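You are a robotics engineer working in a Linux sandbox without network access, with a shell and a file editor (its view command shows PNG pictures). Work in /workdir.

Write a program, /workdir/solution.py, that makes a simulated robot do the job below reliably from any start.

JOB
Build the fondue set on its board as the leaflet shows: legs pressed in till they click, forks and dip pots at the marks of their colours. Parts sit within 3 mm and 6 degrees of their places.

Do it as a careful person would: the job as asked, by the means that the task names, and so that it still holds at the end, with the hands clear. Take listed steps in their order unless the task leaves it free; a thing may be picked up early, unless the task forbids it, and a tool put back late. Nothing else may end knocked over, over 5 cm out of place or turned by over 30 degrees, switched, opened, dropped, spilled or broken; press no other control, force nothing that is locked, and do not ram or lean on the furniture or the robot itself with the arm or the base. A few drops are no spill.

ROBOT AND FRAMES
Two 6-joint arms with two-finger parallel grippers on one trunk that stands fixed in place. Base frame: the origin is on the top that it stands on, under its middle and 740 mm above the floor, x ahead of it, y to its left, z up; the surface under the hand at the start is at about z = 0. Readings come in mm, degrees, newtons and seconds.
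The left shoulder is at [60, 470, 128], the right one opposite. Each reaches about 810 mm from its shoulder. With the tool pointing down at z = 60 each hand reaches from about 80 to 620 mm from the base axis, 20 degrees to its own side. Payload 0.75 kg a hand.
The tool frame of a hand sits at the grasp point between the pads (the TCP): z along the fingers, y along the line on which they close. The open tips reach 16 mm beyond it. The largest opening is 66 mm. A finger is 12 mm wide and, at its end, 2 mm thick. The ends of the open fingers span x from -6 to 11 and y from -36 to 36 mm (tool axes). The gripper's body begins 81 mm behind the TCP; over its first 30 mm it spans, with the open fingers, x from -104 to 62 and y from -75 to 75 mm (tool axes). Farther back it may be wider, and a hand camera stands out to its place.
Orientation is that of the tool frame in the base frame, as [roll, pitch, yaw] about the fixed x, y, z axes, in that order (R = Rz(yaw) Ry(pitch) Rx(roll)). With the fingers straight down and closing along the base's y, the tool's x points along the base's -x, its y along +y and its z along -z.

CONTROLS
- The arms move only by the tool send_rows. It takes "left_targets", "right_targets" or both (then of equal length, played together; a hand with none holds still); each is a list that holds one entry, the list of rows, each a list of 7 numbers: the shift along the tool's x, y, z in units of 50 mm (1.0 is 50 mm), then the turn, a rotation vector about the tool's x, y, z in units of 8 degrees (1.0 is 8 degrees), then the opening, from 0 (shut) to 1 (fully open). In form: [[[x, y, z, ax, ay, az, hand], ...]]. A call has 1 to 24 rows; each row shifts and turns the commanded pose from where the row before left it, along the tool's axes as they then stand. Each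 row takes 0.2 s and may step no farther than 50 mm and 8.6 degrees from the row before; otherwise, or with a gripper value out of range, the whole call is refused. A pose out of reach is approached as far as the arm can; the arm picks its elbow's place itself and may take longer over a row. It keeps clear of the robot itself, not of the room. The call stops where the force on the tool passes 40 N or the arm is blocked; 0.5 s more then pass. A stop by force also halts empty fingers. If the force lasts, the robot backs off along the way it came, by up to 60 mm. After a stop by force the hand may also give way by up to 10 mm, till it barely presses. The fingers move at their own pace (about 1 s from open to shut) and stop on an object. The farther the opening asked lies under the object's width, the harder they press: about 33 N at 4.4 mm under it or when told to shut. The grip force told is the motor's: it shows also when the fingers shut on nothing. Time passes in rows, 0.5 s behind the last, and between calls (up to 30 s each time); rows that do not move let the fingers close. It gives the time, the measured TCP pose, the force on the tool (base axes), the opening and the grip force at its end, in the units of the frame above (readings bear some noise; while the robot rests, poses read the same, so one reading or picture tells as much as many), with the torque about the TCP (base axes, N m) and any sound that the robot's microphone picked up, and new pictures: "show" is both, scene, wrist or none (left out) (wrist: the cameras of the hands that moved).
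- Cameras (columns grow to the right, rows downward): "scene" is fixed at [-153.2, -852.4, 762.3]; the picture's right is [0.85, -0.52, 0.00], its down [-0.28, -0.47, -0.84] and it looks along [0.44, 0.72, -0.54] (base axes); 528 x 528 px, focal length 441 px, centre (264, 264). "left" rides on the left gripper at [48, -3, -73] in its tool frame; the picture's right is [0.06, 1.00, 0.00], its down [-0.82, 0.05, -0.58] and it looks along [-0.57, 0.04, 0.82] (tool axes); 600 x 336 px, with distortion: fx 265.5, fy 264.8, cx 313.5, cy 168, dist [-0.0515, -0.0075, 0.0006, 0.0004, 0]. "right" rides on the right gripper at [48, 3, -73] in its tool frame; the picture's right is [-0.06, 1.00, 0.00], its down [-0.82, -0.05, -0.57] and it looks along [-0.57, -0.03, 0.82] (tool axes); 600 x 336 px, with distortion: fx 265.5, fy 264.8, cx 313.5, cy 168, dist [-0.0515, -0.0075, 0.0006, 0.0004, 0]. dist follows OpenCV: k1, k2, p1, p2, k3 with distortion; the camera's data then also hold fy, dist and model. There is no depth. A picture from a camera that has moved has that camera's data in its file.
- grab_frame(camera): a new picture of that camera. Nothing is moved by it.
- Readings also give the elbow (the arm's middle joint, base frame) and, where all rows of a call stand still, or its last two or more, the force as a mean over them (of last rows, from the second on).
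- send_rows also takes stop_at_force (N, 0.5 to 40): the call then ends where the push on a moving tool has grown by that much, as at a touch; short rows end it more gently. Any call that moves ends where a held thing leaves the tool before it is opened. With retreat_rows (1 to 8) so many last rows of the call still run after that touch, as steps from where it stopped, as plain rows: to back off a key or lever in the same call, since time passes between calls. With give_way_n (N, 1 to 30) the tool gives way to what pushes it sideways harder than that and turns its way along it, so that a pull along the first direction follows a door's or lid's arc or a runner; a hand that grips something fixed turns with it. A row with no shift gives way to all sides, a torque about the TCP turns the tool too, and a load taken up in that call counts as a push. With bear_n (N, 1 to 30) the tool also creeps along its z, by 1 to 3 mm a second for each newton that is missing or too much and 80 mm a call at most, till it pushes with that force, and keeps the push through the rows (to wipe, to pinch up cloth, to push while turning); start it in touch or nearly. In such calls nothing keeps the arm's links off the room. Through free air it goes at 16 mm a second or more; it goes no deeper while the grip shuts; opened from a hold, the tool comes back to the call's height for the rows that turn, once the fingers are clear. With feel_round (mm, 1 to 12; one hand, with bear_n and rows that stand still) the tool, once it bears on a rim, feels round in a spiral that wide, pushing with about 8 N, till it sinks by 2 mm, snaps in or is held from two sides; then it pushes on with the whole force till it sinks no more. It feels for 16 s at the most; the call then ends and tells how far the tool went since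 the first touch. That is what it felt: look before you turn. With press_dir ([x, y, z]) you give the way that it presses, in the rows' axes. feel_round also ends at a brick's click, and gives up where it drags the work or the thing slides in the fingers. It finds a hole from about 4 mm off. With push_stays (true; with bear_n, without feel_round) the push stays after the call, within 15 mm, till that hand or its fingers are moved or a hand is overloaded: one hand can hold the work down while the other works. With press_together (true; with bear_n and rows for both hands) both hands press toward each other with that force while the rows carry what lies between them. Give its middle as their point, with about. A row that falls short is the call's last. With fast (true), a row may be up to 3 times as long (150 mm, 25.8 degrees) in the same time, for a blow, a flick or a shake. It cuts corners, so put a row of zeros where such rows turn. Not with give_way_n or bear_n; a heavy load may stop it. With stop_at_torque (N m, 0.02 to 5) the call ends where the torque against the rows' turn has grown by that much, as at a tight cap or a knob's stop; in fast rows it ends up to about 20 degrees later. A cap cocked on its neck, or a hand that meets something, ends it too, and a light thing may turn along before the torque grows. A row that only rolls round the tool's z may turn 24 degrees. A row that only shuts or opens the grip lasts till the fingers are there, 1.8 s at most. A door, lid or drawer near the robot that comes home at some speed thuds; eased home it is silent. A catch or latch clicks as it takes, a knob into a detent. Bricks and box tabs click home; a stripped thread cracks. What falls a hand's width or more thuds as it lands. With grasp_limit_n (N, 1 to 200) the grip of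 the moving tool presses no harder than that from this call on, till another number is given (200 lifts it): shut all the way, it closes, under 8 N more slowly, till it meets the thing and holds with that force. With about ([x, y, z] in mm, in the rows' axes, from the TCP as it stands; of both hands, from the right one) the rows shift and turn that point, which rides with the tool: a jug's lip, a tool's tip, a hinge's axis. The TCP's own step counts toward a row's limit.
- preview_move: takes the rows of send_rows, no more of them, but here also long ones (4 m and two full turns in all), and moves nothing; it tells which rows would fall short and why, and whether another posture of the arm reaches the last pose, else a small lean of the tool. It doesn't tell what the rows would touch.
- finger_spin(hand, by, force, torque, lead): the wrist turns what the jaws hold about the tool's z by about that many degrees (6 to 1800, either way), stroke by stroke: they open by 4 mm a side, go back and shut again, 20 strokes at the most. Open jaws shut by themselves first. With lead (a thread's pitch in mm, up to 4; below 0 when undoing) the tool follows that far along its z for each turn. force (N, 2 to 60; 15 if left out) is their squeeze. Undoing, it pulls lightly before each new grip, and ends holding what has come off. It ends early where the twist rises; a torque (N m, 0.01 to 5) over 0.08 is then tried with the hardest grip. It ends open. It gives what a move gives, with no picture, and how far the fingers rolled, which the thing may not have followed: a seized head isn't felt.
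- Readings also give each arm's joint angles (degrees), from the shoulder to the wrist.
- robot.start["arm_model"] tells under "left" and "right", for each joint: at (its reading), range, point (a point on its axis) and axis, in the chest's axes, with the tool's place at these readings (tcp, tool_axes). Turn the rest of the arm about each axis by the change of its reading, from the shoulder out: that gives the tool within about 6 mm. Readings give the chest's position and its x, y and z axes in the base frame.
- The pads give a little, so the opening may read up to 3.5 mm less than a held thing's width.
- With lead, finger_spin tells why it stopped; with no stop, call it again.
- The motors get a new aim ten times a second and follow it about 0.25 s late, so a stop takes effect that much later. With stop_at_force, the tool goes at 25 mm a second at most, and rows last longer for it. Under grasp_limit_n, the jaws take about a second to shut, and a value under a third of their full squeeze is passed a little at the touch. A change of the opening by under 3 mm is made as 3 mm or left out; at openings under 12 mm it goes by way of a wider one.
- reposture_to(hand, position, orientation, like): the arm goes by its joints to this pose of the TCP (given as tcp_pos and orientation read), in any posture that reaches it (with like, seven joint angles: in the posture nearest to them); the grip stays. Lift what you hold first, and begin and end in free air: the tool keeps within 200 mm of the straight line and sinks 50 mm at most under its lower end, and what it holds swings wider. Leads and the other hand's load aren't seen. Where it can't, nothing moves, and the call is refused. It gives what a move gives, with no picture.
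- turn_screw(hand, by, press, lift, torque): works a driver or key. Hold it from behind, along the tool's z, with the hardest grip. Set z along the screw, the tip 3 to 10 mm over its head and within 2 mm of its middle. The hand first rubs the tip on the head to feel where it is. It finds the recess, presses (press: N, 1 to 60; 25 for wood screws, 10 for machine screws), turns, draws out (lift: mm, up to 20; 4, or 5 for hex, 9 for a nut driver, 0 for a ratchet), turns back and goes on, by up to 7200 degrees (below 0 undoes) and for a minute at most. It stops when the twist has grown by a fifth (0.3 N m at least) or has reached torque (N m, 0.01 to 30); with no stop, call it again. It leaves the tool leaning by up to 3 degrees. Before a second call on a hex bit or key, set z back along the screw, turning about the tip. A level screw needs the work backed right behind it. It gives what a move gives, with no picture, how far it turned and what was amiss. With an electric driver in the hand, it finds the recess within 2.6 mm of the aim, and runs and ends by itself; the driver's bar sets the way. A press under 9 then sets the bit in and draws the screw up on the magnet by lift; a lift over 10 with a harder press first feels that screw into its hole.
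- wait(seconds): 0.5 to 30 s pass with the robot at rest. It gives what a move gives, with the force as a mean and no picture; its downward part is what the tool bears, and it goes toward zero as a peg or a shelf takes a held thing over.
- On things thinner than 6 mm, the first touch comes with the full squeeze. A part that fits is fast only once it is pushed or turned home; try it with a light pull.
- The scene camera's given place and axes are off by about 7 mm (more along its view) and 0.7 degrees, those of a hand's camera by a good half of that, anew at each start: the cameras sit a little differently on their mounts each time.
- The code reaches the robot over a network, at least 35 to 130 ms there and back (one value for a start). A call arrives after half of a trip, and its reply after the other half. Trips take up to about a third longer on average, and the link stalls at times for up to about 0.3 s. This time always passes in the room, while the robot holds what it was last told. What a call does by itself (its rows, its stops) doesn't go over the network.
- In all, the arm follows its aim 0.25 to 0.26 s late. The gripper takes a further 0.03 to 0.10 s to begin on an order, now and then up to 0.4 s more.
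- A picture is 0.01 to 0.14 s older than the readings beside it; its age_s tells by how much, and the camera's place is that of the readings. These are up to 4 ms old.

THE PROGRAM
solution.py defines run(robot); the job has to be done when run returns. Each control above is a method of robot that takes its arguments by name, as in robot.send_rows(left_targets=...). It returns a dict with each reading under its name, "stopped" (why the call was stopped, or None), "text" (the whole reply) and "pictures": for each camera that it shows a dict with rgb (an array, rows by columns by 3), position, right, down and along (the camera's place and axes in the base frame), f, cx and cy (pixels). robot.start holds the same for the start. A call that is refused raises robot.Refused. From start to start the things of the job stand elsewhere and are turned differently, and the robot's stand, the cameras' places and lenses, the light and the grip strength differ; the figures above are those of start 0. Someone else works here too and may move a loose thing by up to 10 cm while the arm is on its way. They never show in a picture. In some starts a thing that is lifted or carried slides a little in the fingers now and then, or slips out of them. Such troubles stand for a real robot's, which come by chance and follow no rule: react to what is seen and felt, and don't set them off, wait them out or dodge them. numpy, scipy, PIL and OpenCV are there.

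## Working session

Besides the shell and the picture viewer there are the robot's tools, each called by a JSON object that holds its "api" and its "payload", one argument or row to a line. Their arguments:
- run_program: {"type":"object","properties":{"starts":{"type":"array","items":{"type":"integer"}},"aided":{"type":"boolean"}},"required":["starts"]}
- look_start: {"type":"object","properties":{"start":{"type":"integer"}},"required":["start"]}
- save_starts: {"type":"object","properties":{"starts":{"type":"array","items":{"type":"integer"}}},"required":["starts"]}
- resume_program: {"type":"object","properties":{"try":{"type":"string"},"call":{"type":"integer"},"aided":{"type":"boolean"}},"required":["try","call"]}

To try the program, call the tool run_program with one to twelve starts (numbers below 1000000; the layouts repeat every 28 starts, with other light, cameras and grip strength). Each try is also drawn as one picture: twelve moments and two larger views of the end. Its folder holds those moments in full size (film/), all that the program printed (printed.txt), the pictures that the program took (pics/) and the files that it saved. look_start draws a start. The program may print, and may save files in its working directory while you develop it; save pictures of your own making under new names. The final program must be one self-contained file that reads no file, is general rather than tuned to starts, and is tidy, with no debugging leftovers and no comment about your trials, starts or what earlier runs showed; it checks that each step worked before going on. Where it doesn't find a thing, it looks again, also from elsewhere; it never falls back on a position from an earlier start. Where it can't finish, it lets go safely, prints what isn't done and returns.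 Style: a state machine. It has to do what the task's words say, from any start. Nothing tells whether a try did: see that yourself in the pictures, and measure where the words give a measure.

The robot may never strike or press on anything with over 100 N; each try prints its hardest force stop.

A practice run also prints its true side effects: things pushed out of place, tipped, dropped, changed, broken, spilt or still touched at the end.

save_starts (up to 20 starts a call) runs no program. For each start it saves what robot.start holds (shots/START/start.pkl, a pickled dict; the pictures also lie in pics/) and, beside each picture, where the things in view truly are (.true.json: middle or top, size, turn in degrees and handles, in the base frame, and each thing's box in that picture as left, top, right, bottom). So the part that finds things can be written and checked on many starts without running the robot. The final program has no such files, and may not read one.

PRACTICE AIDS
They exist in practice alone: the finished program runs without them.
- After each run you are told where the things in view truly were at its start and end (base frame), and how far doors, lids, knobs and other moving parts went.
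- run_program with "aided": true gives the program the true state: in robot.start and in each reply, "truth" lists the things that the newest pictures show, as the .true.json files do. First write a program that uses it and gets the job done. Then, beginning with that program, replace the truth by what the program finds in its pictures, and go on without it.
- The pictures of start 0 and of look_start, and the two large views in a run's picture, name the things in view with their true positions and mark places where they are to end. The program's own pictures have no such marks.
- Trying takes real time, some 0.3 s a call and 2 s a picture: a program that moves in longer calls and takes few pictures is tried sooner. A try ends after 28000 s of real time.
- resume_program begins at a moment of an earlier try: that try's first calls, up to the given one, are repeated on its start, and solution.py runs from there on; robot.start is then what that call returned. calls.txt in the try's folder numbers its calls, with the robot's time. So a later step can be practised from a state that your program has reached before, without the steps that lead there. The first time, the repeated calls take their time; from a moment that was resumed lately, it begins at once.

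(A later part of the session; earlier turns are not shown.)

```bash
cd /workdir && cat src/20_vision.py; cat dev/ed.py; ls tmp/*.py
```

```text
# ---------------------------------------------------------------- pictures

TABLE_RGB = np.array([112.0, 128.0, 142.0])

# A pixel has a tone where every row (r, g, b, constant) gives more than zero.
TONES = {
    "red": [(1, -1.7, 0, -5), (0, 1, -.62, 6), (0, -.62, 1, 14)],
    "yellow": [(0, 1, -2, -5), (-.62, 1, 0, 0), (1, -1, 0, 0)],
    "green": [(-1.25, 1, 0, -6), (0, 1, -1.15, -6)],
    "blue": [(0, -1.3, 1, -5), (-1.05, 1, 0, 0)],
    "purple": [(0, -1.3, 1, -5), (1, -1.05, 0, -3)],
    "white": [(0, 0, 1, -125), (-.78, 0, 1, 0), (1, 0, -1, 4)],
    "cream": [(0, 0, 1, -60), (-.58, 0, 1, 0), (1, 0, -1, 0)],
    "brass": [(0, 1, -2.2, 0), (-.52, 1, 0, 0), (1, -1.1, 0, -10)],
    "black": [(0, -1, 0, 120), (-.72, 0, 1, 3), (1, 0, -.93, 2), (.58, -1, .58, 3)],
}

# The mix of r, g and b that falls off outwards across an edge; None takes any change.
CONTRASTS = {
    "red": (.7, -.7, -.2), "yellow": (0, .6, -.8), "green": (-.7, .7, 0), "blue": (-.7, 0, .7),
    "purple": (0, -.8, .6), "white": (0, 0, 1), "brass": (.3, .3, -.9),
    "dark": (-.6, -.6, -.3), "bright": (.6, .6, .3),
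}


class View:
    """One picture, balanced on the table's colour, with the pose of its camera."""

    def __init__(self, picture, eye, gains):
        self.eye = eye
        self.focal = np.array([picture["f"], picture.get("fy", picture["f"])])
        self.centre = np.array([picture["cx"], picture["cy"]])
        self.lens = picture.get("dist", np.zeros(5))
        rgb = cv2.GaussianBlur(np.asarray(picture["rgb"], np.float32), (0, 0), 0.7)
        self.gains = balance(rgb, gains)
        self.rgb = rgb * self.gains.astype(np.float32)
        self.hidden = np.zeros(rgb.shape[:2], np.uint8)
        self.tones = {}

    def project(self, points):
        local = (np.asarray(points, float) - self.eye[:3, 3]) @ self.eye[:3, :3]
        depth = np.maximum(local[..., 2], 1e-3)
        x, y = np.clip(local[..., 0] / depth, -50, 50), np.clip(local[..., 1] / depth, -50, 50)
        r2 = np.minimum(x * x + y * y, 2.5)
        k1, k2, p1, p2, k3 = self.lens
        scale = 1 + r2 * (k1 + r2 * (k2 + r2 * k3)) + 2 * (p1 * y + p2 * x) * (r2 < 2.5)
        return np.stack([x * scale + p2 * r2, y * scale + p1 * r2], -1) * self.focal + self.centre

    def depth(self, points):
        return (np.asarray(points, float) - self.eye[:3, 3]) @ self.eye[:3, 2]

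    def tone(self, name):
        if name not in self.tones:
            rows = np.array(TONES[name], np.float32)
            plain = ((self.rgb @ rows[:, :3].T + rows[:, 3]).min(-1) > 0).astype(np.uint8)
            self.tones[name] = cv2.dilate(plain, np.ones((3, 3), np.uint8))
        return self.tones[name]

    def cover(self, hulls, margin=3):
        """A mask of the pixels that lie behind the fingers or in any of the convex hulls."""
        mask = np.zeros_like(self.hidden)
        for hull in hulls:
            ahead = hull[self.depth(hull) > 10]
            if len(ahead) > 2:
                cv2.fillConvexPoly(mask, cv2.convexHull(self.project(ahead).round().astype(np.int32)), 1)
        return cv2.dilate(mask, np.ones((2 * margin + 1,) * 2, np.uint8)) | self.hidden


def sample(image, pixels, outside=0):
    pixels = pixels.astype(np.float32)
    return cv2.remap(image, pixels[..., 0], pixels[..., 1], cv2.INTER_LINEAR, borderValue=outside)


def balance(rgb, gains):
    """Channel gains that give the table its usual colour; the old ones if too little of it shows."""
    red, green, blue = np.moveaxis(rgb[::3, ::3], -1, 0) + 1
    table = ((blue > 1.08 * red) & (blue < 1.65 * red) & (green > 55)
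             & (abs(green / np.sqrt(red * blue) - 1.02) < 0.06))
    if table.mean() < 0.08:
        return gains
    return TABLE_RGB / np.median(rgb[::3, ::3][table], 0)


# ---------------------------------------------------------------- fitting outlines to pictures

@dataclass
class Edge:
    """A piece of outline. `shape` gives its points, tangents and outward directions for an eye."""
    shape: object
    contrast: str = None
    frame: np.ndarray = field(default_factory=pose)

    def trace(self, eye):
        points, along, out = self.shape(apply(inverse(self.frame), eye))
        return apply(self.frame, points), along @ self.frame[:3, :3].T, out @ self.frame[:3, :3].T


def rim(radius, z, contrast=None, side=0, hollow=False):
    """A level circle; `side` keeps only its arc that is far from (+1) or near to (-1) the eye."""
    out = polar(np.linspace(0, 2 * np.pi, int(np.clip(2.2 * radius, 24, 140)), endpoint=False))
    points = z * EZ + radius * out

    def shape(eye):
        rays = points - eye
        keep = side * (rays * out).sum(1) >= 0.05 * abs(side) * norm(rays, axis=1)
        return points[keep], np.cross(EZ, out)[keep], (-out if hollow else out)[keep]
    return Edge(shape, contrast)


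def flanks(r0, z0, r1, z1, contrast=None):
    """The two straight outlines of an upright cone."""
    share = np.linspace(0, 1, int(np.clip((z1 - z0) / 2.5, 3, 20)))

    def shape(eye):
        cosine = (r0 + (eye[2] - z0) * (r1 - r0) / (z1 - z0)) / max(norm(eye[:2]), 1e-6)
        if abs(cosine) > 0.9:
            return np.zeros((3, 0, 3))
        out = np.repeat(polar(np.arctan2(eye[1], eye[0]) + np.arccos(cosine) * np.array([1, -1])), len(share), 0)
        along = (r1 - r0) * out + (z1 - z0) * EZ
        return z0 * EZ + r0 * out + np.tile(share, 2)[:, None] * along, along / (z1 - z0), out
    return Edge(shape, contrast)


def border(start, end, out, contrast=None):
    """A straight edge; `out` points away from the face that it bounds."""
    along = np.subtract(end, start)
    points = np.linspace(start, end, int(np.clip(norm(along) / 4, 6, 24)))
    return Edge(lambda eye: (points, 0 * points + along / norm(along), 0 * points + out), contrast)


def carried(items, frame):
    """Copies of edges or solids, taken along by a frame."""
    return [replace(item, frame=frame @ item.frame) for item in items]


@dataclass
class Fit:
    frame: np.ndarray
    covariance: np.ndarray
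    shown: int      # how many points of the outline should be in view
    matched: int
    score: float

    @property
    def share(self):
        return self.matched / max(self.shown, 1)

    @property
    def good(self):
        return self.matched >= 18 and self.share > 0.45


def find_edges(view, mask, edges, frame, window, floor):
    """Looks across the expected outline. Gives the model points that the picture should show,
    their normals in the picture, the pixels found and whether each was found at all."""
    traces = [edge.trace(apply(inverse(frame), view.eye[:3, 3])) for edge in edges]
    points, along, out = (np.vstack([trace[k] for trace in traces]) for k in range(3))
    if not len(points):
        return points, np.zeros((0, 2)), np.zeros((0, 2)), np.zeros(0, bool)
    mix = np.repeat([CONTRASTS.get(edge.contrast, (0, 0, 0)) for edge in edges], [len(t[0]) for t in traces], 0)
    pixels = view.project(apply(frame, points))
    tangent = view.project(apply(frame, points + 0.1 * along)) - pixels
    normal = tangent[:, ::-1] * (1, -1) / (norm(tangent, axis=1)[:, None] + 1e-9)
    normal *= np.sign(((view.project(apply(frame, points + 0.1 * out)) - pixels) * normal).sum(1))[:, None]
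    steps = np.arange(-window - 1.5, window + 1.6, 0.5)
    grid = pixels[:, None] + normal[:, None] * steps[:, None]
    colours = sample(view.rgb, grid)
    change = colours[:, :-4] - colours[:, 4:]
    strength = np.where(mix.any(1)[:, None], (change * mix[:, None]).sum(-1), norm(change, axis=-1))
    blocked = sample(mask, grid, 1) > 0
    blocked = blocked[:, :-4] | blocked[:, 4:]
    before, middle, after = strength[:, :-2], strength[:, 1:-1], strength[:, 2:]
    peaks = (middle > before) & (middle >= after) & (middle > 9) & ~blocked[:, 1:-1]
    offsets = steps[3:-3] + 0.25 * (before - after) / np.minimum(before - 2 * middle + after, -1e-6)
    best = np.where(peaks, np.sqrt(abs(middle)) / (1 + (offsets / window) ** 2), 0).argmax(1)
    rows = np.arange(len(points))
    world = apply(frame, points)
    shown = ~blocked[:, blocked.shape[1] // 2] & (view.depth(world) > 30) & (world[:, 2] > floor)
    found = pixels + normal * offsets[rows, best][:, None]
    return points[shown], normal[shown], found[shown], peaks[rows, best][shown]


def fit_outline(sights, guess, prior, pivot=None, windows=(9, 6, 4, 2.5, 2), floor=-np.inf):
    """The pose that best matches the (view, mask, edges) sights, given a Gaussian prior on its
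    twist about the pivot. What lies under the floor is taken as hidden."""
    pivot = pose(guess[:3, 3] if pivot is None else pivot)
    anchor, twist, weight = inverse(pivot) @ guess, np.zeros(6), np.linalg.inv(prior)
    for window in windows:
        seen = [(sight[0], *find_edges(*sight, nudged(pivot, twist) @ anchor, window, floor)) for sight in sights]
        for _ in range(4):
            moved = nudged(pivot, twist)
            misses, slopes = [], []
            for view, points, normal, found, hit in seen:
                world = apply(moved @ anchor, points[hit])
                across = ((view.project(world + np.vstack([0 * EX, 0.01 * np.eye(3)])[:, None]) - found[hit])
                          * normal[hit]).sum(-1)
                slope = (across[1:] - across[0]).T / 0.01
                misses.append(across[0])
                slopes.append(np.hstack([slope, np.cross(world - moved[:3, 3], slope)]))
            miss, slope = np.concatenate(misses), np.vstack(slopes)
            trust = 1 / (1 + (miss / (0.3 * window)) ** 2) ** 2 / max(0.25 * window, 0.7) ** 2
            information = weight + slope.T @ (slope * trust[:, None])
            twist = twist - np.linalg.solve(information, weight @ twist + slope.T @ (miss * trust))
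    return Fit(nudged(pivot, twist) @ anchor, np.linalg.inv(information), sum(len(entry[1]) for entry in seen),
               int((abs(miss) < 1.2).sum()), np.exp(-miss ** 2 / 2).sum())


# ---------------------------------------------------------------- searching by colours

@dataclass
class Sign:
    """Points of a thing that show a tone or, if it isn't `wanted`, don't."""
    points: np.ndarray
    tone: str
    wanted: bool = True


def circles(z, *radii, count=10):
    return np.vstack([z * EZ + polar(2 * np.pi * (np.arange(count) + k / 2) / count, radius)
                      for k, radius in enumerate(radii)])


def places_around(centre, reach, step, yaws=(0,)):
    """Rows of x, y and yaw on a grid."""
    axes = [middle + np.arange(-half, half + step / 2, step) for middle, half in zip(centre, np.ones(2) * reach)]
    return np.stack(np.meshgrid(*axes, yaws), -1).reshape(-1, 3)


def agreement(sign, sights, places, z=0.0):
    """For each place, the share of the sign's visible points that look as they should."""
    cos, sin = np.cos(places[:, 2:]), np.sin(places[:, 2:])
    x, y, height = sign.points.T
    points = np.stack([places[:, :1] + cos * x - sin * y, places[:, 1:2] + sin * x + cos * y, 0 * cos + height + z], -1)
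    right, shown = np.zeros((2, len(places)))
    for view, mask in sights:
        column, row = np.moveaxis(view.project(points).round().astype(int), -1, 0)
        visible = (column >= 0) & (column < mask.shape[1]) & (row >= 0) & (row < mask.shape[0])
        column, row = column * visible, row * visible
        weight = visible * (mask[row, column] == 0) * np.minimum(1, (350 / np.maximum(view.depth(points), 1)) ** 2)
        right += (weight * (view.tone(sign.tone)[row, column] == sign.wanted)).mean(1)
        shown += weight.mean(1)
    return right / np.maximum(shown, 0.3)


def best_places(signs, sights, places, z=0.0, count=1, apart=30):
    """The (score, frame) pairs of the places where all signs hold best."""
    score = np.ones(len(places))
    for sign in signs:
        batches = np.array_split(places, len(places) // 4000 + 1)
        score *= 0.1 + 0.9 * np.concatenate([agreement(sign, sights, batch, z) for batch in batches])
        keep = np.argsort(-score)[:max(3000, len(score) // 12)]
        score, places = score[keep], places[keep]
    found = []
    while len(places) and len(found) < count:
        near = norm(places[:, :2] - places[0, :2], axis=1) < apart
        peak = near & (score >= 0.9 * score[0]) & (abs(wrap(places[:, 2] - places[0, 2])) < 0.3)
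        yaw = places[0, 2] + wrap(places[peak, 2] - places[0, 2]).mean()
        found.append((score[0] ** (1 / len(signs)), upright(*places[peak, :2].mean(0), z, yaw)))
        score, places = score[~near], places[~near]
    return found
def sub(f,*pairs):
    f='/workdir/'+f;s=open(f).read()
    for a,b in zip(pairs[::2],pairs[1::2]):
        assert s.count(a)==1,(f,a,s.count(a));s=s.replace(a,b)
    open(f,'w').write(s)
def between(f,a,b,new):
    f='/workdir/'+f;s=open(f).read();assert s.count(a)==1,(a,s.count(a));i=s.index(a);j=s.index(b,i+1) if b else len(s);open(f,'w').write(s[:i]+new+s[j:])
tmp/ba.py
tmp/ba2.py
tmp/ba3.py
tmp/ba4.py
tmp/ba5.py
tmp/ba6.py
tmp/cal6.py
tmp/e.py
tmp/e1.py
tmp/f1.py
tmp/f2.py
tmp/fk2.py
tmp/fk3.py
tmp/fk4.py
tmp/fk_collect.py
tmp/fk_eval.py
tmp/g.py
tmp/grip.py
tmp/hd.py
tmp/k.py
tmp/mont.py
tmp/ot.py
tmp/p25.py
tmp/plan_all.py
tmp/pv.py
tmp/py.py
tmp/rect.py
tmp/t.py
tmp/top.py
tmp/wall.py
tmp/wr.py
tmp/x2.py
tmp/x3.py
tmp/x_sight.py
tmp/z.py
```

```bash
cd /workdir && cat src/10_geom.py src/50_plan.py
```

```text
"""Builds the fondue set on its board, in the order of the leaflet.

All planning is done in the board's frame: the origin lies on the table under the
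middle of the burner's recess, x points to the far side, y to the fork bridge, z up.
Each arm is calibrated against the marks on the board with its own hand camera.
Lengths are in mm; angles are in radians unless a name or a call says degrees.
"""
from contextlib import suppress
from dataclasses import dataclass, field, replace
from enum import Enum, auto
from functools import lru_cache
from itertools import product

import cv2
import numpy as np
from scipy.optimize import least_squares
from scipy.spatial.transform import Rotation

rad, deg, norm = np.radians, np.degrees, np.linalg.norm
EX, EY, EZ = np.eye(3)


# ---------------------------------------------------------------- poses

def turn(vector):
    return cv2.Rodrigues(np.asarray(vector, float))[0]


def turn_vector(matrix):
    return Rotation.from_matrix(matrix).as_rotvec()


def pose(position=(0, 0, 0), axes=None):
    out = np.eye(4)
    out[:3, 3] = position
    if axes is not None:
        out[:3, :3] = axes
    return out


def upright(x, y, z=0.0, yaw=0.0):
    return pose((x, y, z), turn(yaw * EZ))


def level(frame, z=None):
    """The frame stood upright, at another height if one is given."""
    return upright(*frame[:2, 3], frame[2, 3] if z is None else z, yaw_of(frame))


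def inverse(frame):
    return pose(-frame[:3, :3].T @ frame[:3, 3], frame[:3, :3].T)


def apply(frame, points):
    return np.asarray(points, float) @ frame[:3, :3].T + frame[:3, 3]


def nudged(frame, twist):
    """The frame shifted by twist[:3] and turned about its own origin by twist[3:]."""
    return pose(frame[:3, 3] + twist[:3], turn(twist[3:]) @ frame[:3, :3])


def shifted(frame, shift):
    return pose(frame[:3, 3] + shift, frame[:3, :3])


def swung(frame, pivot, vector):
    return pose(pivot, turn(vector)) @ pose(-pivot) @ frame


def twist_between(start, end):
    return np.r_[end[:3, 3] - start[:3, 3], turn_vector(end[:3, :3] @ start[:3, :3].T)]


def spread(*sigmas):
    """Covariance of a twist from three lengths and three angles in degrees."""
    return np.diag(np.r_[sigmas[:3], rad(sigmas[3:])] ** 2)


def wrap(angle):
    return (angle + np.pi) % (2 * np.pi) - np.pi


def yaw_of(frame):
    return np.arctan2(frame[1, 0], frame[0, 0])


def tilt_of(frame):
    return np.arccos(np.clip(frame[2, 2], -1, 1))


def polar(angle, radius=1.0):
    angle = np.asarray(angle, float)
    return radius * np.stack([np.cos(angle), np.sin(angle), 0 * angle], -1)


def tool_axes(heading, lean=0.0):
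    """Fingers down, the camera facing `heading`, the tips swung forward by `lean`."""
    return turn(heading * EZ) @ turn((np.pi - lean) * EY)


# ---------------------------------------------------------------- arm kinematics

UPPER_ARM, FOREARM, HAND = np.array([59.55, 0.0, 300.0]), 300.0, 199.7
JOINT_LOW = rad([-170, -100, 21, -120, 15, -168])
JOINT_HIGH = rad([170, 67, 170, 120, 122, 168])


def forward(q):
    """Tool pose in the shoulder's frame and its Jacobian."""
    waist = turn(q[0] * EZ)
    upper = waist @ turn(q[1] * EY)
    fore = upper @ turn(q[2] * EY)
    rolled = fore @ turn(q[3] * EZ)
    hand = rolled @ turn(q[4] * EY) @ turn(q[5] * EZ)
    elbow = upper @ UPPER_ARM
    wrist = elbow + FOREARM * fore[:, 2]
    tcp = wrist + HAND * hand[:, 2]
    axes = np.array([EZ, waist[:, 1], waist[:, 1], fore[:, 2], rolled[:, 1], hand[:, 2]])
    levers = tcp - np.array([0 * elbow, 0 * elbow, elbow, wrist, wrist, wrist])
    return pose(tcp, hand), np.vstack([np.cross(axes, levers).T, axes.T])


def backward(tool):
    """Elbow-up joint angles for a tool pose in the shoulder's frame, stretched if too far."""
    wrist = tool[:3, 3] - HAND * tool[:3, 2]
    upper, kink = norm(UPPER_ARM), np.arctan2(UPPER_ARM[0], UPPER_ARM[2])
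    bend = np.arccos(np.clip((wrist @ wrist - upper ** 2 - FOREARM ** 2) / (2 * upper * FOREARM), -1, 1))
    waist = np.arctan2(wrist[1], wrist[0])
    shoulder = (np.arctan2(np.hypot(*wrist[:2]), wrist[2]) - kink
                - np.arctan2(FOREARM * np.sin(bend), upper + FOREARM * np.cos(bend)))
    rest = (turn(waist * EZ) @ turn((shoulder + bend + kink) * EY)).T @ tool[:3, :3]
    return np.array([waist, shoulder, bend + kink, np.arctan2(rest[1, 2], rest[0, 2]),
                     np.arccos(np.clip(rest[2, 2], -1, 1)), np.arctan2(rest[2, 1], -rest[2, 0])])


def wrist_radius(q):
    """How far out the wrist is from the waist's axis."""
    return UPPER_ARM[0] * np.cos(q[1]) + UPPER_ARM[2] * np.sin(q[1]) + FOREARM * np.sin(q[1] + q[2])


def within_limits(q):
    return bool((q > JOINT_LOW).all() and (q < JOINT_HIGH).all())


# ---------------------------------------------------------------- planning

HEADINGS = rad(np.arange(0, 360, 15))
STANDOFF, HOVER = 55.0, 22.0
WANTED_ROOM = np.array([6.0, 14.0, 30.0, 12.0])     # round the tips, the fingers, the body and links, the load

# Ways out of a path's end: so far back along the fingers, up, towards the shoulder, and leaning by so many degrees.
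RANDOM = np.random.default_rng(0)
PLAIN_LIFTS = [(back, rise, pull, 0) for rise, pull in ((30, 0), (70, 0), (120, 0), (120, 70), (180, 40), (180, 120))
               for back in (0, 40)]
LIFTS = np.vstack([PLAIN_LIFTS, RANDOM.uniform((0, 0, -80, -8), (70, 260, 200, 30), (70, 4))])
LIFT_PAIRS = [*((k, k) for k in range(len(PLAIN_LIFTS))), *product(range(len(PLAIN_LIFTS)), repeat=2),
              *RANDOM.integers(len(LIFTS), size=(3000, 2))]


def room_around(arm, angles, gap, solids, load=None):
    """For each set of joint angles, the room that the tips, the fingers, the body and the load have."""
    tools = np.array([arm.tool_at(q) for q in angles])
    fingers = np.vstack(finger_points(gap))
    groups = [fingers[fingers[:, 2] > 5], fingers[fingers[:, 2] <= 5], GRIPPER_BODY] + [load] * (load is not None)
    groups = [points @ tools[:, :3, :3].transpose(0, 2, 1) + tools[:, None, :3, 3] for points in groups]
    elbows = apply(arm.base, [turn(q[0] * EZ) @ turn(q[1] * EY) @ UPPER_ARM for q in angles])
    wrists = tools[:, :3, 3] - HAND * tools[:, :3, 2]
    links = [np.linspace(elbows, wrists, 12, axis=1), np.linspace(elbows, (elbows + arm.base[:3, 3]) / 2, 6, axis=1)]
    groups[2] = np.concatenate([groups[2], *(link - 32 * EZ for link in links)], 1)
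    room = np.column_stack([clearance(points, solids) for points in groups])
    room[:, 1] = np.minimum(room[:, 1], [room_at_foot(q) for q in angles])
    return room


def room_at_foot(q):
    """How much nearer the hand may come to its arm's foot before the robot holds it back."""
    x, y, z = apply(forward(q)[0], [(3, -39, -43), (3, 0, -43), (3, 39, -43), (-98, 0, -25)]).T
    return (norm([x, y, np.maximum(z + 68, 0)], axis=0) - (140, 140, 140, 76)).min()


def reaches(q):
    return within_limits(q) and q[2] > rad(26) and wrist_radius(q) > 70


def pose_costs(arm, tools, gap, solids):
    """How awkward and how tight each tool pose is; infinite where it can't be taken."""
    angles = np.array([arm.joints_for(tool) for tool in tools])
    costs, good = np.full(len(tools), np.inf), np.array([reaches(q) for q in angles])
    if good.any():
        room = room_around(arm, angles[good], gap, solids) / WANTED_ROOM[:3]
        q = deg(angles[good])
        awkward = ((np.maximum(abs(q[:, 0]) - 105, 0) / 12) ** 2 + (np.maximum(50 - q[:, 2], 0) / 13) ** 2
                   + (q[:, 3] / 70) ** 2 + (q[:, 5] / 170) ** 4)
        costs[good] = np.where(room.min(1) > 0.2, awkward + 6 * (np.maximum(1 - room, 0) ** 2).sum(1), np.inf)
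    return costs


def grasp_pose(kind, angle, hand, lean):
    """The tool's pose in a part's frame: at an angle round the part, facing either way along its rim."""
    axes = tool_axes(angle + hand * np.pi / 2, rad(lean))
    return pose(polar(angle, kind.pinch[0]) + kind.pinch[1] * EZ - axes @ kind.pads, axes)


def grasp_styles(kind):
    return list(product((1, -1) if kind.pinch[0] else (1,), kind.leans))


def backed_off(tool, distance=STANDOFF):
    return tool @ pose(-distance * EZ)


def handling_costs(arm, kind, grips, frames, solids):
    """The cost of coming to, holding and raising a part, for pairs of its frames and tool poses in them."""
    tools = [frame @ grip for frame, grip in zip(frames, grips)]
    costs = pose_costs(arm, tools, kind.opening, solids)
    for change in (backed_off, lambda tool: shifted(tool, (kind.sink + HOVER) * EZ)):
        good = np.flatnonzero(np.isfinite(costs))
        if len(good):
            costs[good] += 0.4 * pose_costs(arm, [change(tools[k]) for k in good], kind.opening, solids)
    if kind.hangs:
        sight_lines = [np.linspace(apply(frame, (kind.shows_from + 3) * EZ), (tool @ arm.mount)[:3, 3], 21)[4:16]
                       for frame, tool in zip(frames, tools)]
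        costs += 2 * np.maximum(1 - clearance(np.array(sight_lines), solids) / 8, 0)
    return costs


def grasp_costs(arm, kind, frame, solids):
    """Costs by style and angle for a part at this frame. A handle keeps the fingers away."""
    grips = [grasp_pose(kind, angle, *style) for style in grasp_styles(kind) for angle in HEADINGS]
    return handling_costs(arm, kind, grips, [frame] * len(grips), solids).reshape(-1, len(HEADINGS))


def style_costs(kind):
    costs = np.array([[0.4 * kind.leans.index(lean)] * len(HEADINGS) for _, lean in grasp_styles(kind)])
    if kind is POT:
        costs[:, abs(wrap(HEADINGS)) < rad(35)] = np.inf
    return costs


def best_transfer(kind, picks, places, turns):
    """The least cost, style, angle and turn (in steps of HEADINGS) to take a part and set it down."""
    table = np.array([style_costs(kind) + picks + np.roll(places, -steps, 1) for steps in turns])
    which, style, angle = np.unravel_index(table.argmin(), table.shape)
    return table.min(), style, angle, turns[which]


@dataclass
class Transfer:
    arm: Arm
    grasp: np.ndarray       # the tool's pose in the part's frame
    origin: np.ndarray
    goal: np.ndarray
    final: bool
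    entered: int = 0        # how many of the part's entries are in the goal
    jams: int = 0


def resting_places(part, solids):
    """Where one arm can leave a part for the other: in the bridge's holes if it can't stand by itself."""
    if part.kind.hangs:
        return [upright(*at, BRIDGE_TOP - part.kind.hangs) for at in FORK_MARKS.values()
                if all(solid.distance((*at, BRIDGE_TOP + 20)) > 10 for solid in solids)]
    spots = [(x, y, 0) for x in range(-240, 200, 40) for y in range(-440, 441, 40)]
    spots += [(x, y, BOARD_TOP) for x in (-34, 34) for y in (-125, -155) if part.kind in (POT, LID)]
    spots += [(x, 155, BRIDGE_TOP) for x in (-50, 0, 50) if part.kind in (BURNER, SNUFFER)]
    return [upright(*spot) for spot in spots if stands_free(part.kind.solids[:1], upright(*spot), solids)]


def stands_free(shape, frame, solids):
    points = apply(frame, np.vstack([solid.surface() for solid in shape]))
    others = [solid for solid in solids if solid.top > frame[2, 3] + 1]
    return all(solid.distance(np.vstack([points, frame[:3, 3]]).T).min() > 16 for solid in others)


def plan_transfer(arms, part, solids):
    """The next move of a part: to its seat, or else to a place from which the other arm gets it there."""
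    kind, count = part.kind, len(HEADINGS)
    seat_turns = range(0, count, count // kind.turns)
    variety = RANDOM.uniform(0, part.failures, style_costs(kind).shape)
    picks = {arm: grasp_costs(arm, kind, part.frame, solids) + variety for arm in arms}
    seats = {arm: grasp_costs(arm, kind, part.seat, solids) for arm in arms}
    options = [(best_transfer(kind, picks[arm], seats[arm], seat_turns), arm, part.seat, True) for arm in arms]
    if min(option[0][0] for option in options) > 10:
        for giver, taker in (arms, arms[::-1]):
            if np.isinf(picks[giver].min() + seats[taker].min()):
                continue
            rests = sorted(resting_places(part, solids),
                           key=lambda rest: max(norm(rest[:2, 3] - arm.base[:2, 3]) for arm in arms))
            for rest in rests[:10]:
                given, taken = (grasp_costs(arm, kind, rest, solids) for arm in (giver, taker))
                for steps in range(count if kind.turns < count else 1):
                    first = best_transfer(kind, picks[giver], given, [steps] if kind.turns < count else range(count))
                    second = best_transfer(kind, np.roll(taken, -steps, 1), seats[taker], seat_turns)
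                    turned = rest @ upright(0, 0, 0, HEADINGS[steps])
                    if np.isfinite(first[0] + second[0]) and (
                            kind is not POT or stands_free(kind.solids, turned, solids)):
                        options.append(((first[0] + second[0] + 6, *first[1:]), giver, rest, False))
    (cost, style, angle, steps), arm, goal, final = min(options, key=lambda option: option[0][0])
    trace("plan", arm, part=part.name, cost=cost, style=grasp_styles(kind)[style], angle=15 * angle, steps=steps, goal=goal[:3, 3], final=final)  #D
    if np.isinf(cost):
        return plan_transfer(arms, replace(part, kind=LYING_RING), solids) if kind is RING else None
    grasp = grasp_pose(kind, HEADINGS[angle], *grasp_styles(kind)[style])
    return Transfer(arm, grasp, part.frame, goal @ upright(0, 0, 0, HEADINGS[steps]), final)


def plan_path(arm, goal, gap, solids, load=None):
    """Corners of a path in joint angles with room on all sides; less is asked near its ends."""
    ends = np.array([arm.q, goal])
    end_room = room_around(arm, ends, gap, solids, load)
    end_places = np.array([arm.tool_at(q)[:3, 3] for q in ends])

    def raised(q, back, rise, pull=0, lean=0):
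        tool = backed_off(arm.tool_at(q), back)
        outward = polar(q[0] + yaw_of(arm.base))
        moved = nudged(tool, np.r_[rise * EZ - pull * outward, rad(lean) * np.cross(outward, EZ)])
        angles = arm.joints_for(moved)
        angles[5] = q[5] + wrap(angles[5] - q[5])
        return np.clip(angles, JOINT_LOW + rad([0, 0, 5, 0, 0, 0]), JOINT_HIGH)

    def shortfall(corners):
        dense = np.vstack([np.linspace(a, b, int(np.abs((b - a) * (500, 500, 400, 250, 250, 120)).max() / 14) + 2)
                           for a, b in zip(corners, corners[1:])])
        away = norm(np.array([arm.tool_at(q)[:3, 3] for q in dense])[:, None] - end_places, axis=-1)
        wanted = np.minimum((np.minimum(end_room, 14) - 2 + 0.15 * away[:, :, None]).min(1), 24)
        room = room_around(arm, dense, gap, solids, load)
        return (wanted - room).max() if (room > np.minimum(end_room.min(0) - 2, 3)).all() else np.inf

    @lru_cache(None)
    def way_out(end, which):
        back, rise = LIFTS[which, :2]
        corners = [ends[end], raised(ends[end], back, np.clip(25 - back, 0, rise)), raised(ends[end], *LIFTS[which])]
        return shortfall(corners), corners

    least, best, effort = shortfall(ends), [goal], 0
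    for first, last in LIFT_PAIRS:
        if least <= 1 or effort > 150:
            break
        (short_out, out), (short_in, into) = way_out(0, first), way_out(1, last)
        if max(short_out, short_in) < least - 1:
            effort += 1
            short = max(short_out, short_in, shortfall([out[-1], into[-1]]))
            if short < least - 1:
                least, best = short, out[1:] + into[::-1]
    trace("path", arm, short=least, effort=effort, rise=max(arm.tool_at(q)[2, 3] for q in best))  #D
    return best if np.isfinite(least) else None


def viewpoints(arm, target, distance, solids, leans=(0, 15, 30)):
    """Joint angles from which the camera has the target between its fingers' tips, the best first."""
    sight = arm.mount[:3, 3] + distance * np.array([-np.sin(rad(21)), 0, np.cos(rad(21))])
    styles = list(product(HEADINGS, leans))
    tools = [pose(target - axes @ sight, axes) for axes in (tool_axes(heading, rad(lean)) for heading, lean in styles)]
    costs = pose_costs(arm, tools, FULL_GAP + 30, solids) + [abs(lean) / 30 for _, lean in styles]
    return [arm.joints_for(tools[k]) for k in np.argsort(costs) if costs[k] < 5]


def most_varied(candidates, count):
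    """The first candidate, and those that differ most from all chosen before."""
    chosen = candidates[:1]
    while len(chosen) < min(count, len(candidates)):
        chosen.append(max(candidates, key=lambda q: min(norm((q - other) * (2, 1, 1, 2, 2, 1)) for other in chosen)))
    return chosen


def overlook(arm, bearing, radius, heading=0, height=300, lean=0):
    """Joint angles high above the table. Bearing and heading count in degrees towards the other arm."""
    inward = -1 if arm.side == "left" else 1
    place = polar(rad(inward * bearing), radius) + (height - arm.shoulder[2, 3]) * EZ
    return backward(pose(place, tool_axes(rad(inward * (bearing + heading)), rad(lean)))) - arm.offsets
```

```bash
cd /workdir && cat src/40_arm.py
```

```text
# ---------------------------------------------------------------- one arm

JOINT_NOISE = rad([0.04, 0.04, 0.04, 0.08, 0.08, 0.08])
JOINT_DRIFT = rad([0.12, 0.12, 0.12, 0.3, 0.3, 0.3])
LEAST_STEP = rad(0.15)
STIFFNESS = 1000 * np.array([100, 206, 330, 100, 120, 30])   # N mm per radian
HARDEST_PUSH = 35.0


class Halted(Exception):
    """A move didn't run to its end."""


class OutOfReach(Halted):
    """The arm can't get there, though it has touched nothing."""


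class Arm:
    """Moves by joint angles, making up for friction, and knows where its tool truly is."""

    def __init__(self, robot, side):
        self.robot, self.side = robot, side
        self.shoulder = pose(np.add(robot.start["chest position"], (60, 470 if side == "left" else -470, 0)))
        self.base = shifted(self.shoulder, -300 * EX)
        self.offsets, self.drift = np.zeros((2, 6))
        self.doubt = np.diag(JOINT_DRIFT ** 2)
        self.heard = []
        self.read(robot.start)
        self.aim, self.wanted, self.looked_from = np.tile(self.q, (3, 1))
        self.way, self.extra_lag, self.lesson = np.ones(6, int), np.zeros((2, 6)), 0
        self.opening, self.gains = FULL_GAP, np.ones(3)
        self.told_mount = inverse(forward(self.q)[0]) @ self.told_eye(robot.start["pictures"][side])
        self.mount, self.told_changes = self.told_mount, []

    def told_eye(self, picture):
        axes = Rotation.from_matrix(np.column_stack([picture[key] for key in ("right", "down", "along")]))
        return inverse(self.shoulder) @ pose(picture["position"], axes.as_matrix())

    def read(self, reply):
        self.reply = reply
        q = rad(np.delete(self.reading("joint angles"), 2)) * ((-1, 1, 1, -1, 1, -1) if self.side == "left" else 1)
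        tool, jacobian = forward(q)
        miss = self.reading("tcp_pos") - (self.shoulder @ tool)[:3, 3]
        self.q = q + np.linalg.lstsq(jacobian[:3], miss, rcond=0.05)[0]
        self.gap = float(self.reading("finger_gap"))
        self.heard += [line for line in reply["text"].splitlines() if line.startswith("heard")]

    def reading(self, name):
        return np.array(self.reply[f"{self.side}_{name}"], float)

    def tool_at(self, q):
        return self.base @ forward(q + self.offsets + self.drift)[0]

    @property
    def tool(self):
        return self.tool_at(self.q)

    @property
    def solids(self):
        """A box round the arm as it stands."""
        plane = self.base @ upright(0, 0, 0, self.q[0])
        reach, _, height = apply(inverse(plane), self.tool[:3, 3])
        return carried([box(-150, reach + 105, -85, 85, height - 25, 400)], plane)

    def joints_for(self, tool):
        return backward(inverse(self.base) @ tool) - self.offsets - self.drift

    def jacobian(self, point=(0, 0, 0)):
        """In the board's axes, for a point that rides with the tool."""
        jacobian = np.kron(np.eye(2), self.base[:3, :3]) @ forward(self.q + self.offsets + self.drift)[1]
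        jacobian[:3] += np.cross(jacobian[3:].T, self.tool[:3, :3] @ point).T
        return jacobian

    def lag(self, q):
        """How far the aim has to lie beyond q for each joint to get there in its present way."""
        sag = 0.005 * max(wrist_radius(q), 150)
        usual = rad([[-0.08, -sag, -0.8, -0.12, -0.15, -0.12], [0.08, -0.1, -0.3, 0.12, 0.15, 0.12]])
        return (usual + self.extra_lag)[self.way, np.arange(6)]

    def send(self, rows):
        """Plays rows of shift (mm), turn (radians) and the present opening."""
        for first in range(0, len(rows), 24):
            scaled = [[*(row[:3] / 50).tolist(), *(deg(row[3:]) / 8).tolist(), self.opening / FULL_GAP]
                      for row in rows[first:first + 24]]
            self.read(self.robot.send_rows(**{f"{self.side}_targets": [scaled]}))
            trace("send", self, rows=len(scaled), options={})  #D
            if self.reply["stopped"]:
                reason = self.reply["stopped"]
                self.retake_aim()
                raise Halted(reason)

    def retake_aim(self):
        """Puts the commanded pose where the arm is, so that it is known again."""
        position, orientation = self.reading("tcp_pos"), self.reading("orientation")
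        with suppress(self.robot.Refused):
            self.read(self.robot.reposture_to(hand=self.side, position=position.tolist(),
                                              orientation=orientation.tolist(),
                                              like=self.reading("joint angles").tolist()))
        axes = Rotation.from_euler("xyz", orientation, degrees=True).as_matrix()
        self.aim, self.lesson = backward(inverse(self.shoulder) @ pose(position, axes)), 0
        trace("retake", self)  #D

    def follow(self, path, free=True):
        """Runs through joint angles, one row each. What is missed in free air is made up next time."""
        missed = np.clip(self.wanted - self.q, -0.03, 0.03)
        self.extra_lag = np.clip(self.extra_lag + self.lesson * missed, -0.05, 0.05)
        at, run, rows = self.q.copy(), np.zeros(6), []
        for goal, ahead in zip(path, [*path[1:], path[-1]]):
            moving = abs(ahead - at) > LEAST_STEP
            way = np.where(moving, ahead > at, self.way)
            run = run * (way == self.way) + moving * abs(ahead - at)
            self.way, at = way, np.where(moving, ahead, at)
            aim = goal + self.lag(goal)
            rows += rows_between(self.aim, aim)
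            self.aim = aim
        self.wanted = path[-1]
        self.lesson = free * (run > rad(0.8)) * np.where(self.way == [[0], [1]], 0.5, 0.25)
        self.send(rows + [np.zeros(6)] * 2)
        trace("follow", self, at=self.wanted, moved=run > 0, free=free)  #D
        if free and abs(self.wanted - self.q).max() > rad(4):
            self.retake_aim()
            raise OutOfReach("the arm fell short")

    def sweep(self, corners):
        """Runs smoothly through joint angles that may lie far apart."""
        dense = np.vstack([np.linspace(a, b, 12, endpoint=False) for a, b in zip([self.q, *corners], corners)]
                          + [corners[-1]])
        tools = [forward(q)[0] for q in dense]
        steps = [twist_between(a, b) for a, b in zip(tools, tools[1:])]
        rows = np.cumsum([0] + [max(norm(step[:3]) / 32, deg(norm(step[3:])) / 6, deg(abs(change).max()) / 7, 1e-6)
                                for step, change in zip(steps, np.diff(dense, axis=0))])
        count = int(rows[-1]) + 4
        pace = np.minimum(np.minimum(np.arange(1, count + 1), np.arange(count, 0, -1)), 4)
        marks = np.cumsum(pace) / pace.sum() * rows[-1]
        self.follow(np.column_stack([np.interp(marks, rows, angles) for angles in dense.T]))

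    def line(self, start, goal, step):
        twist = twist_between(start, goal)
        count = int(max(norm(twist[:3]) / step, deg(norm(twist[3:])) / 3)) + 1
        return [self.joints_for(nudged(start, share * twist)) for share in np.linspace(0, 1, count + 1)]

    def straight(self, goal, step=8.0, free=True):
        """Moves the tool along a line, `step` mm a row."""
        self.follow(self.line(self.tool, goal, step), free)

    def run_up(self, goal, back):
        """Comes to a pose from some way back. The joints stick on short moves, but repeat such a run well."""
        start = shifted(goal, back)
        self.follow(self.line(self.tool, start, 8) + self.line(start, goal, 6))
        self.lesson = 0.6

    def steer(self, aim):
        rows, self.aim = rows_between(self.aim, aim), aim
        self.send([row / 2 for row in rows for _ in range(2)] + [np.zeros(6)] * 2)

    @property
    def clicked(self):
        return any("snap" in line or "click" in line for line in self.heard)

    def press_down(self):
        """Presses ever harder till it clicks, and eases off. Each joint is loaded by its share, so that
        the tool keeps its place."""
        start, resting, jacobian = self.tool, self.aim, self.jacobian()
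        for _ in range(16):
            astray = twist_between(start, self.tool)
            trace("push", self, astray=astray * np.r_[1, 1, 1, 57.3, 57.3, 57.3], f=self.reading("force"), gap=self.gap)  #D
            if self.clicked or astray[2] < -9 or norm(self.reading("force")) > HARDEST_PUSH:
                break
            astray[2] = 0
            self.steer(self.aim - 3 * jacobian[2] / STIFFNESS - 0.5 * np.linalg.solve(jacobian, astray))
        self.steer(resting)
        self.lesson = 0

    def grip(self, opening):
        if opening != self.opening:
            self.opening = float(opening)
            self.send([np.zeros(6)] * 3)

    def look(self):
        """Takes a picture. The camera's pose that comes with it is the finest reading of the joints."""
        picture = self.robot.grab_frame(camera=self.side)["pictures"][self.side]
        eye = self.told_eye(picture)
        self.told_changes.append(twist_between(self.told_mount, inverse(forward(self.q)[0]) @ eye))
        self.q = backward(eye @ inverse(nudged(self.told_mount, np.median(self.told_changes, 0))))
        view = View(picture, self.tool @ self.mount, self.gains)
        self.gains = view.gains
        view.hidden = view.cover([apply(self.tool, hull) for hull in finger_hulls(self.gap)], 3)
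        trace("look", self, view=view, pic=picture)  #D
        return view

    def correct(self, view, solids):
        """Takes up what the board, if it is in view, tells about the joints' present errors."""
        kept = np.exp(-norm(self.q - self.looked_from) / 0.7)
        self.drift, self.looked_from = kept * self.drift, self.q.copy()
        self.doubt = kept ** 2 * self.doubt + np.diag((1 - kept ** 2) * JOINT_DRIFT ** 2 + JOINT_NOISE ** 2)
        view.eye, jacobian, tool = self.tool @ self.mount, self.jacobian(), self.tool
        prior = jacobian @ self.doubt @ jacobian.T + spread(0.1, 0.1, 0.1, 0.02, 0.02, 0.02)
        fit = fit_outline(board_sights(view, solids), pose(), prior, tool[:3, 3], (6, 4, 2.5, 2))
        trace("correct", self, view=view, fit=fit, tool=tool)  #D
        if fit.matched > 15 and fit.share > 0.45:
            gain = self.doubt @ jacobian.T @ np.linalg.inv(prior)
            self.drift += gain @ twist_between(tool, inverse(fit.frame) @ tool)
            self.doubt -= gain @ (prior - fit.covariance) @ gain.T
            view.eye = self.tool @ self.mount


def rows_between(start, end):
    """Rows that take the commanded pose from one set of joint angles to the next."""
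    before, after = forward(start)[0], forward(end)[0]
    step = twist_between(pose(), inverse(before) @ after)
    if norm(step[:3]) < 48 and norm(step[3:]) < rad(8.4):
        return [step]
    return rows_between(start, (start + end) / 2) + rows_between((start + end) / 2, end)


def board_sights(view, solids):
    """The board's and the bridge's edges, each with a mask of what may stand before them."""
    solids = [solid for solid in solids if solid is not BOARD[0]]
    above = [solid for solid in solids if solid.top > BRIDGE_TOP + 1]
    return [(view, view.cover([solid.surface(20) for solid in some]), edges)
            for some, edges in ((solids, BOARD_EDGES), (above, BRIDGE_EDGES))]


# ---------------------------------------------------------------- calibration

class Calibration:
    """Finds an arm's place, its joints' offsets and its camera's seat from pictures of the board."""

    def __init__(self, arm):
        self.arm, self.shots, self.sightings = arm, [], []
        view = arm.look()
        tool = arm.tool
        fit = fit_outline([(view, 0 * view.hidden, finger_edges(arm.gap))], tool, spread(5, 5, 5, 0.3, 0.3, 0.3),
                          view.eye[:3, 3], (32, 24, 16, 10, 6, 3, 2))
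        self.mount_doubt = np.full(3, 4.0)
        if fit.share > 0.5:
            arm.mount, self.mount_doubt = inverse(fit.frame) @ view.eye, np.full(3, 1.0)
        trace("fingers", arm, view=view, fit=fit)  #D
        self.first_base, self.first_mount, self.unknowns = arm.base, arm.mount, np.zeros(17)

    def model(self, unknowns):
        return (nudged(self.first_base, unknowns[:6]), np.r_[0, unknowns[6:11]],
                nudged(self.first_mount, unknowns[11:]))

    def eye(self, unknowns, q):
        base, offsets, mount = self.model(unknowns)
        return base @ forward(q + offsets)[0] @ mount

    def add(self):
        """Takes a picture and uses it if it shows the board. Tells whether it did."""
        view = self.arm.look()
        self.shots.append((self.arm.q, view))
        places = places_around((0, 0), 56 if self.sightings else (120, 320), 4, rad(np.arange(-12, 13, 3)))
        guesses = [pose()] * bool(self.sightings)
        for signs in (BRIDGE_SIGNS, DIP_MARK_SIGNS):
            guesses += [frame for score, frame in best_places(signs, [(view, view.hidden)], places) if score > 0.3]
        found = self.sight(self.arm.q, view, guesses, (16, 12, 9, 6, 4, 2.5, 2))
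        if found:
            self.solve()
        return found

    def sight(self, q, view, guesses, windows):
        eye, fits = view.eye, []
        for guess in guesses:
            view.eye = inverse(guess) @ eye
            fit = fit_outline(board_sights(view, BOARD), pose(), spread(15, 15, 15, 4, 4, 4), view.eye[:3, 3], windows)
            fits.append((fit, inverse(fit.frame) @ view.eye))
        fit, view.eye = max(fits, key=lambda entry: entry[0].matched, default=(None, eye))
        trace("sight", self.arm, view=view, fit=fit)  #D
        if fit is None or fit.matched < 100 or fit.share < 0.6:
            return False
        self.sightings.append((q, view.eye, fit.covariance))
        return True

    def solve(self):
        whitening = []
        for q, eye, covariance in self.sightings:
            slopes = np.column_stack([twist_between(self.eye(self.unknowns, q), self.eye(self.unknowns, q + change))
                                      for change in np.diag(JOINT_NOISE)])
            whitening.append(np.linalg.inv(np.linalg.cholesky(2 * covariance + slopes @ slopes.T)))
        doubts = np.r_[1e3, 1e3, 2, rad([0.4, 0.4, 8, 0.3, 0.3, 4, 4, 4]), self.mount_doubt, rad([0.4, 0.4, 0.4])]

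        def misses(unknowns):
            return np.concatenate([unknowns / doubts] + [weights @ twist_between(self.eye(unknowns, q), eye)
                                                         for weights, (q, eye, _) in zip(whitening, self.sightings)])
        scales = np.minimum(doubts, 10)
        self.unknowns = least_squares(misses, self.unknowns, x_scale=scales, loss="soft_l1", f_scale=2).x
        self.arm.base, self.arm.offsets, self.arm.mount = self.model(self.unknowns)
        trace("calib", self.arm, x=self.unknowns, res=misses(self.unknowns))  #D

    def finish(self):
        """Measures all pictures anew from the model so far, and gives them with their final poses."""
        self.sightings = []
        for q, view in self.shots:
            view.eye = self.eye(self.unknowns, q)
            self.sight(q, view, [pose()], (6, 4, 2.5, 2))
        self.solve()
        for q, view in self.shots:
            view.eye = self.eye(self.unknowns, q)
        return [view for _, view in self.shots]
```

```bash
cd /workdir && cat tmp/py.py; export OMP_NUM_THREADS=1 OPENBLAS_NUM_THREADS=1; ls runs | tr '\n' ' '; grep -h "verify.*part=pot" runs/02[24]*/trace.txt | cut -c1-150
```

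```text
import sys;sys.path.insert(0,'/workdir/dev')
from lib import *
for r in sorted(glob.glob('runs/'+sys.argv[1])):
    L=rl(r+'/log.pkl');T={e['view']:e['truth'] for e in L if e['name']=='look'};st=pt=None;o=[];last=None
    for e in L:
        if e['name']=='state': st,pt=e['state'],e['part']
        if e['name']=='fit' and e['part']=='pot' and pt=='pot':
            t=[t for t in T[e['views'][-1]] or [] if t['name']=='fondue pot']
            if t:
                x=(st[:2],e['views'][-1],deg(wrap(yaw_of(e['fit']['frame'])-rad(t[0]['yaw']+90))),t[0]['yaw']+90)
                if o and o[-1][0]==x[0]: o[-1]=x
                else: o.append(x)
    print(r[5:8],r[-2:],' '.join(f"{a}{c:+.1f}"+(f"({d:.0f})" if a in('AP','GR','LI','LO','VE') else '') for a,b,c,d in o))
002_start1 004_start9 005_start10 005_start23 005_start3 006_start0 007_start0 007_start21 007_start26 008_start0 008_start21 008_start26 009_start0 009_start10 010_start0 011_start0 012_start0 013_start0 014_start0 015_start0 016_start0 017_start0 018_start28 018_start30 018_start32 018_start38 018_start49 018_start54 019_start21 020_start38 021_start56 021_start57 021_start59 021_start61 021_start62 021_start63 021_start64 021_start65 021_start67 021_start68 021_start69 021_start70 022_start57 022_start61 022_start62 022_start63 022_start64 022_start65 022_start67 022_start69 023_start69 024_start71 024_start72 024_start73 024_start74 024_start75 024_start76 024_start77 024_start78 025_start77 313 525   verify part=pot miss=[ 0.4  -0.87  1.85 -0.03  0.09  0.74] heard=[]
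344 576   verify part=pot miss=[ 0.55  0.96  0.93 -0.03  0.06  0.77] heard=[]
311 529   verify part=pot miss=[-0.09 -0.35 -0.06  0.11 -0.03  0.5 ] heard=[]
342 578   verify part=pot miss=[ 0.4  -0.31  0.86 -0.06  0.08 -1.73] heard=[]
419 713   verify part=pot miss=[ 0.35 -0.1   1.01  0.02  0.06  0.64] heard=[]
439 758   verify part=pot miss=[-1.14 -0.25  1.14  0.01  0.09  2.34] heard=[]
312 547   verify part=pot miss=[ 0.63  0.44  1.81 -0.07  0.03 -0.06] heard=[]
344 609   verify part=pot miss=[ 0.57  1.3   1.05 -0.03  0.06  0.79] heard=[]
335 590   verify part=pot miss=[-0.04 -0.52  0.87 -0.02  0.11 -0.54] heard=[]
338 548   verify part=pot miss=[ 0.77 -2.11  1.73  0.    0.12  0.45] heard=[]
374 602   verify part=pot miss=[ 0.92  1.32  1.11 -0.05  0.08  1.76] heard=[]
323 554   verify part=pot miss=[ 0.68 -0.16  0.91 -0.    0.07 -0.8 ] heard=[]
366 627   verify part=pot miss=[ 0.01  0.12  1.01 -0.08  0.06  2.34] heard=[]
341 620   verify part=pot miss=[-0.6   0.34  0.78  0.03  0.09 -0.05] heard=[]
345 608   verify part=pot miss=[-0.02 -1.76  0.95 -0.05  0.1  -1.86] heard=[]
338 605   verify part=pot miss=[-0.34  0.24  0.5  -0.04  0.09 -0.28] heard=[]
348 590   verify part=pot miss=[-0.86 -0.71  2.12 -0.04  0.05  0.45] heard=[]
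382 648   verify part=pot miss=[ 0.66  0.15  1.13 -0.04  0.08 -2.35] heard=[]
395 714   verify part=pot miss=[-0.47  0.22  0.8  -0.04  0.12 -1.58] heard=[]
322 542   verify part=pot miss=[ 0.28 -0.34  1.13 -0.01  0.08  1.08] heard=[]
362 607   verify part=pot miss=[-0.41 -1.13  0.91 -0.04  0.06  0.32] heard=[]
```

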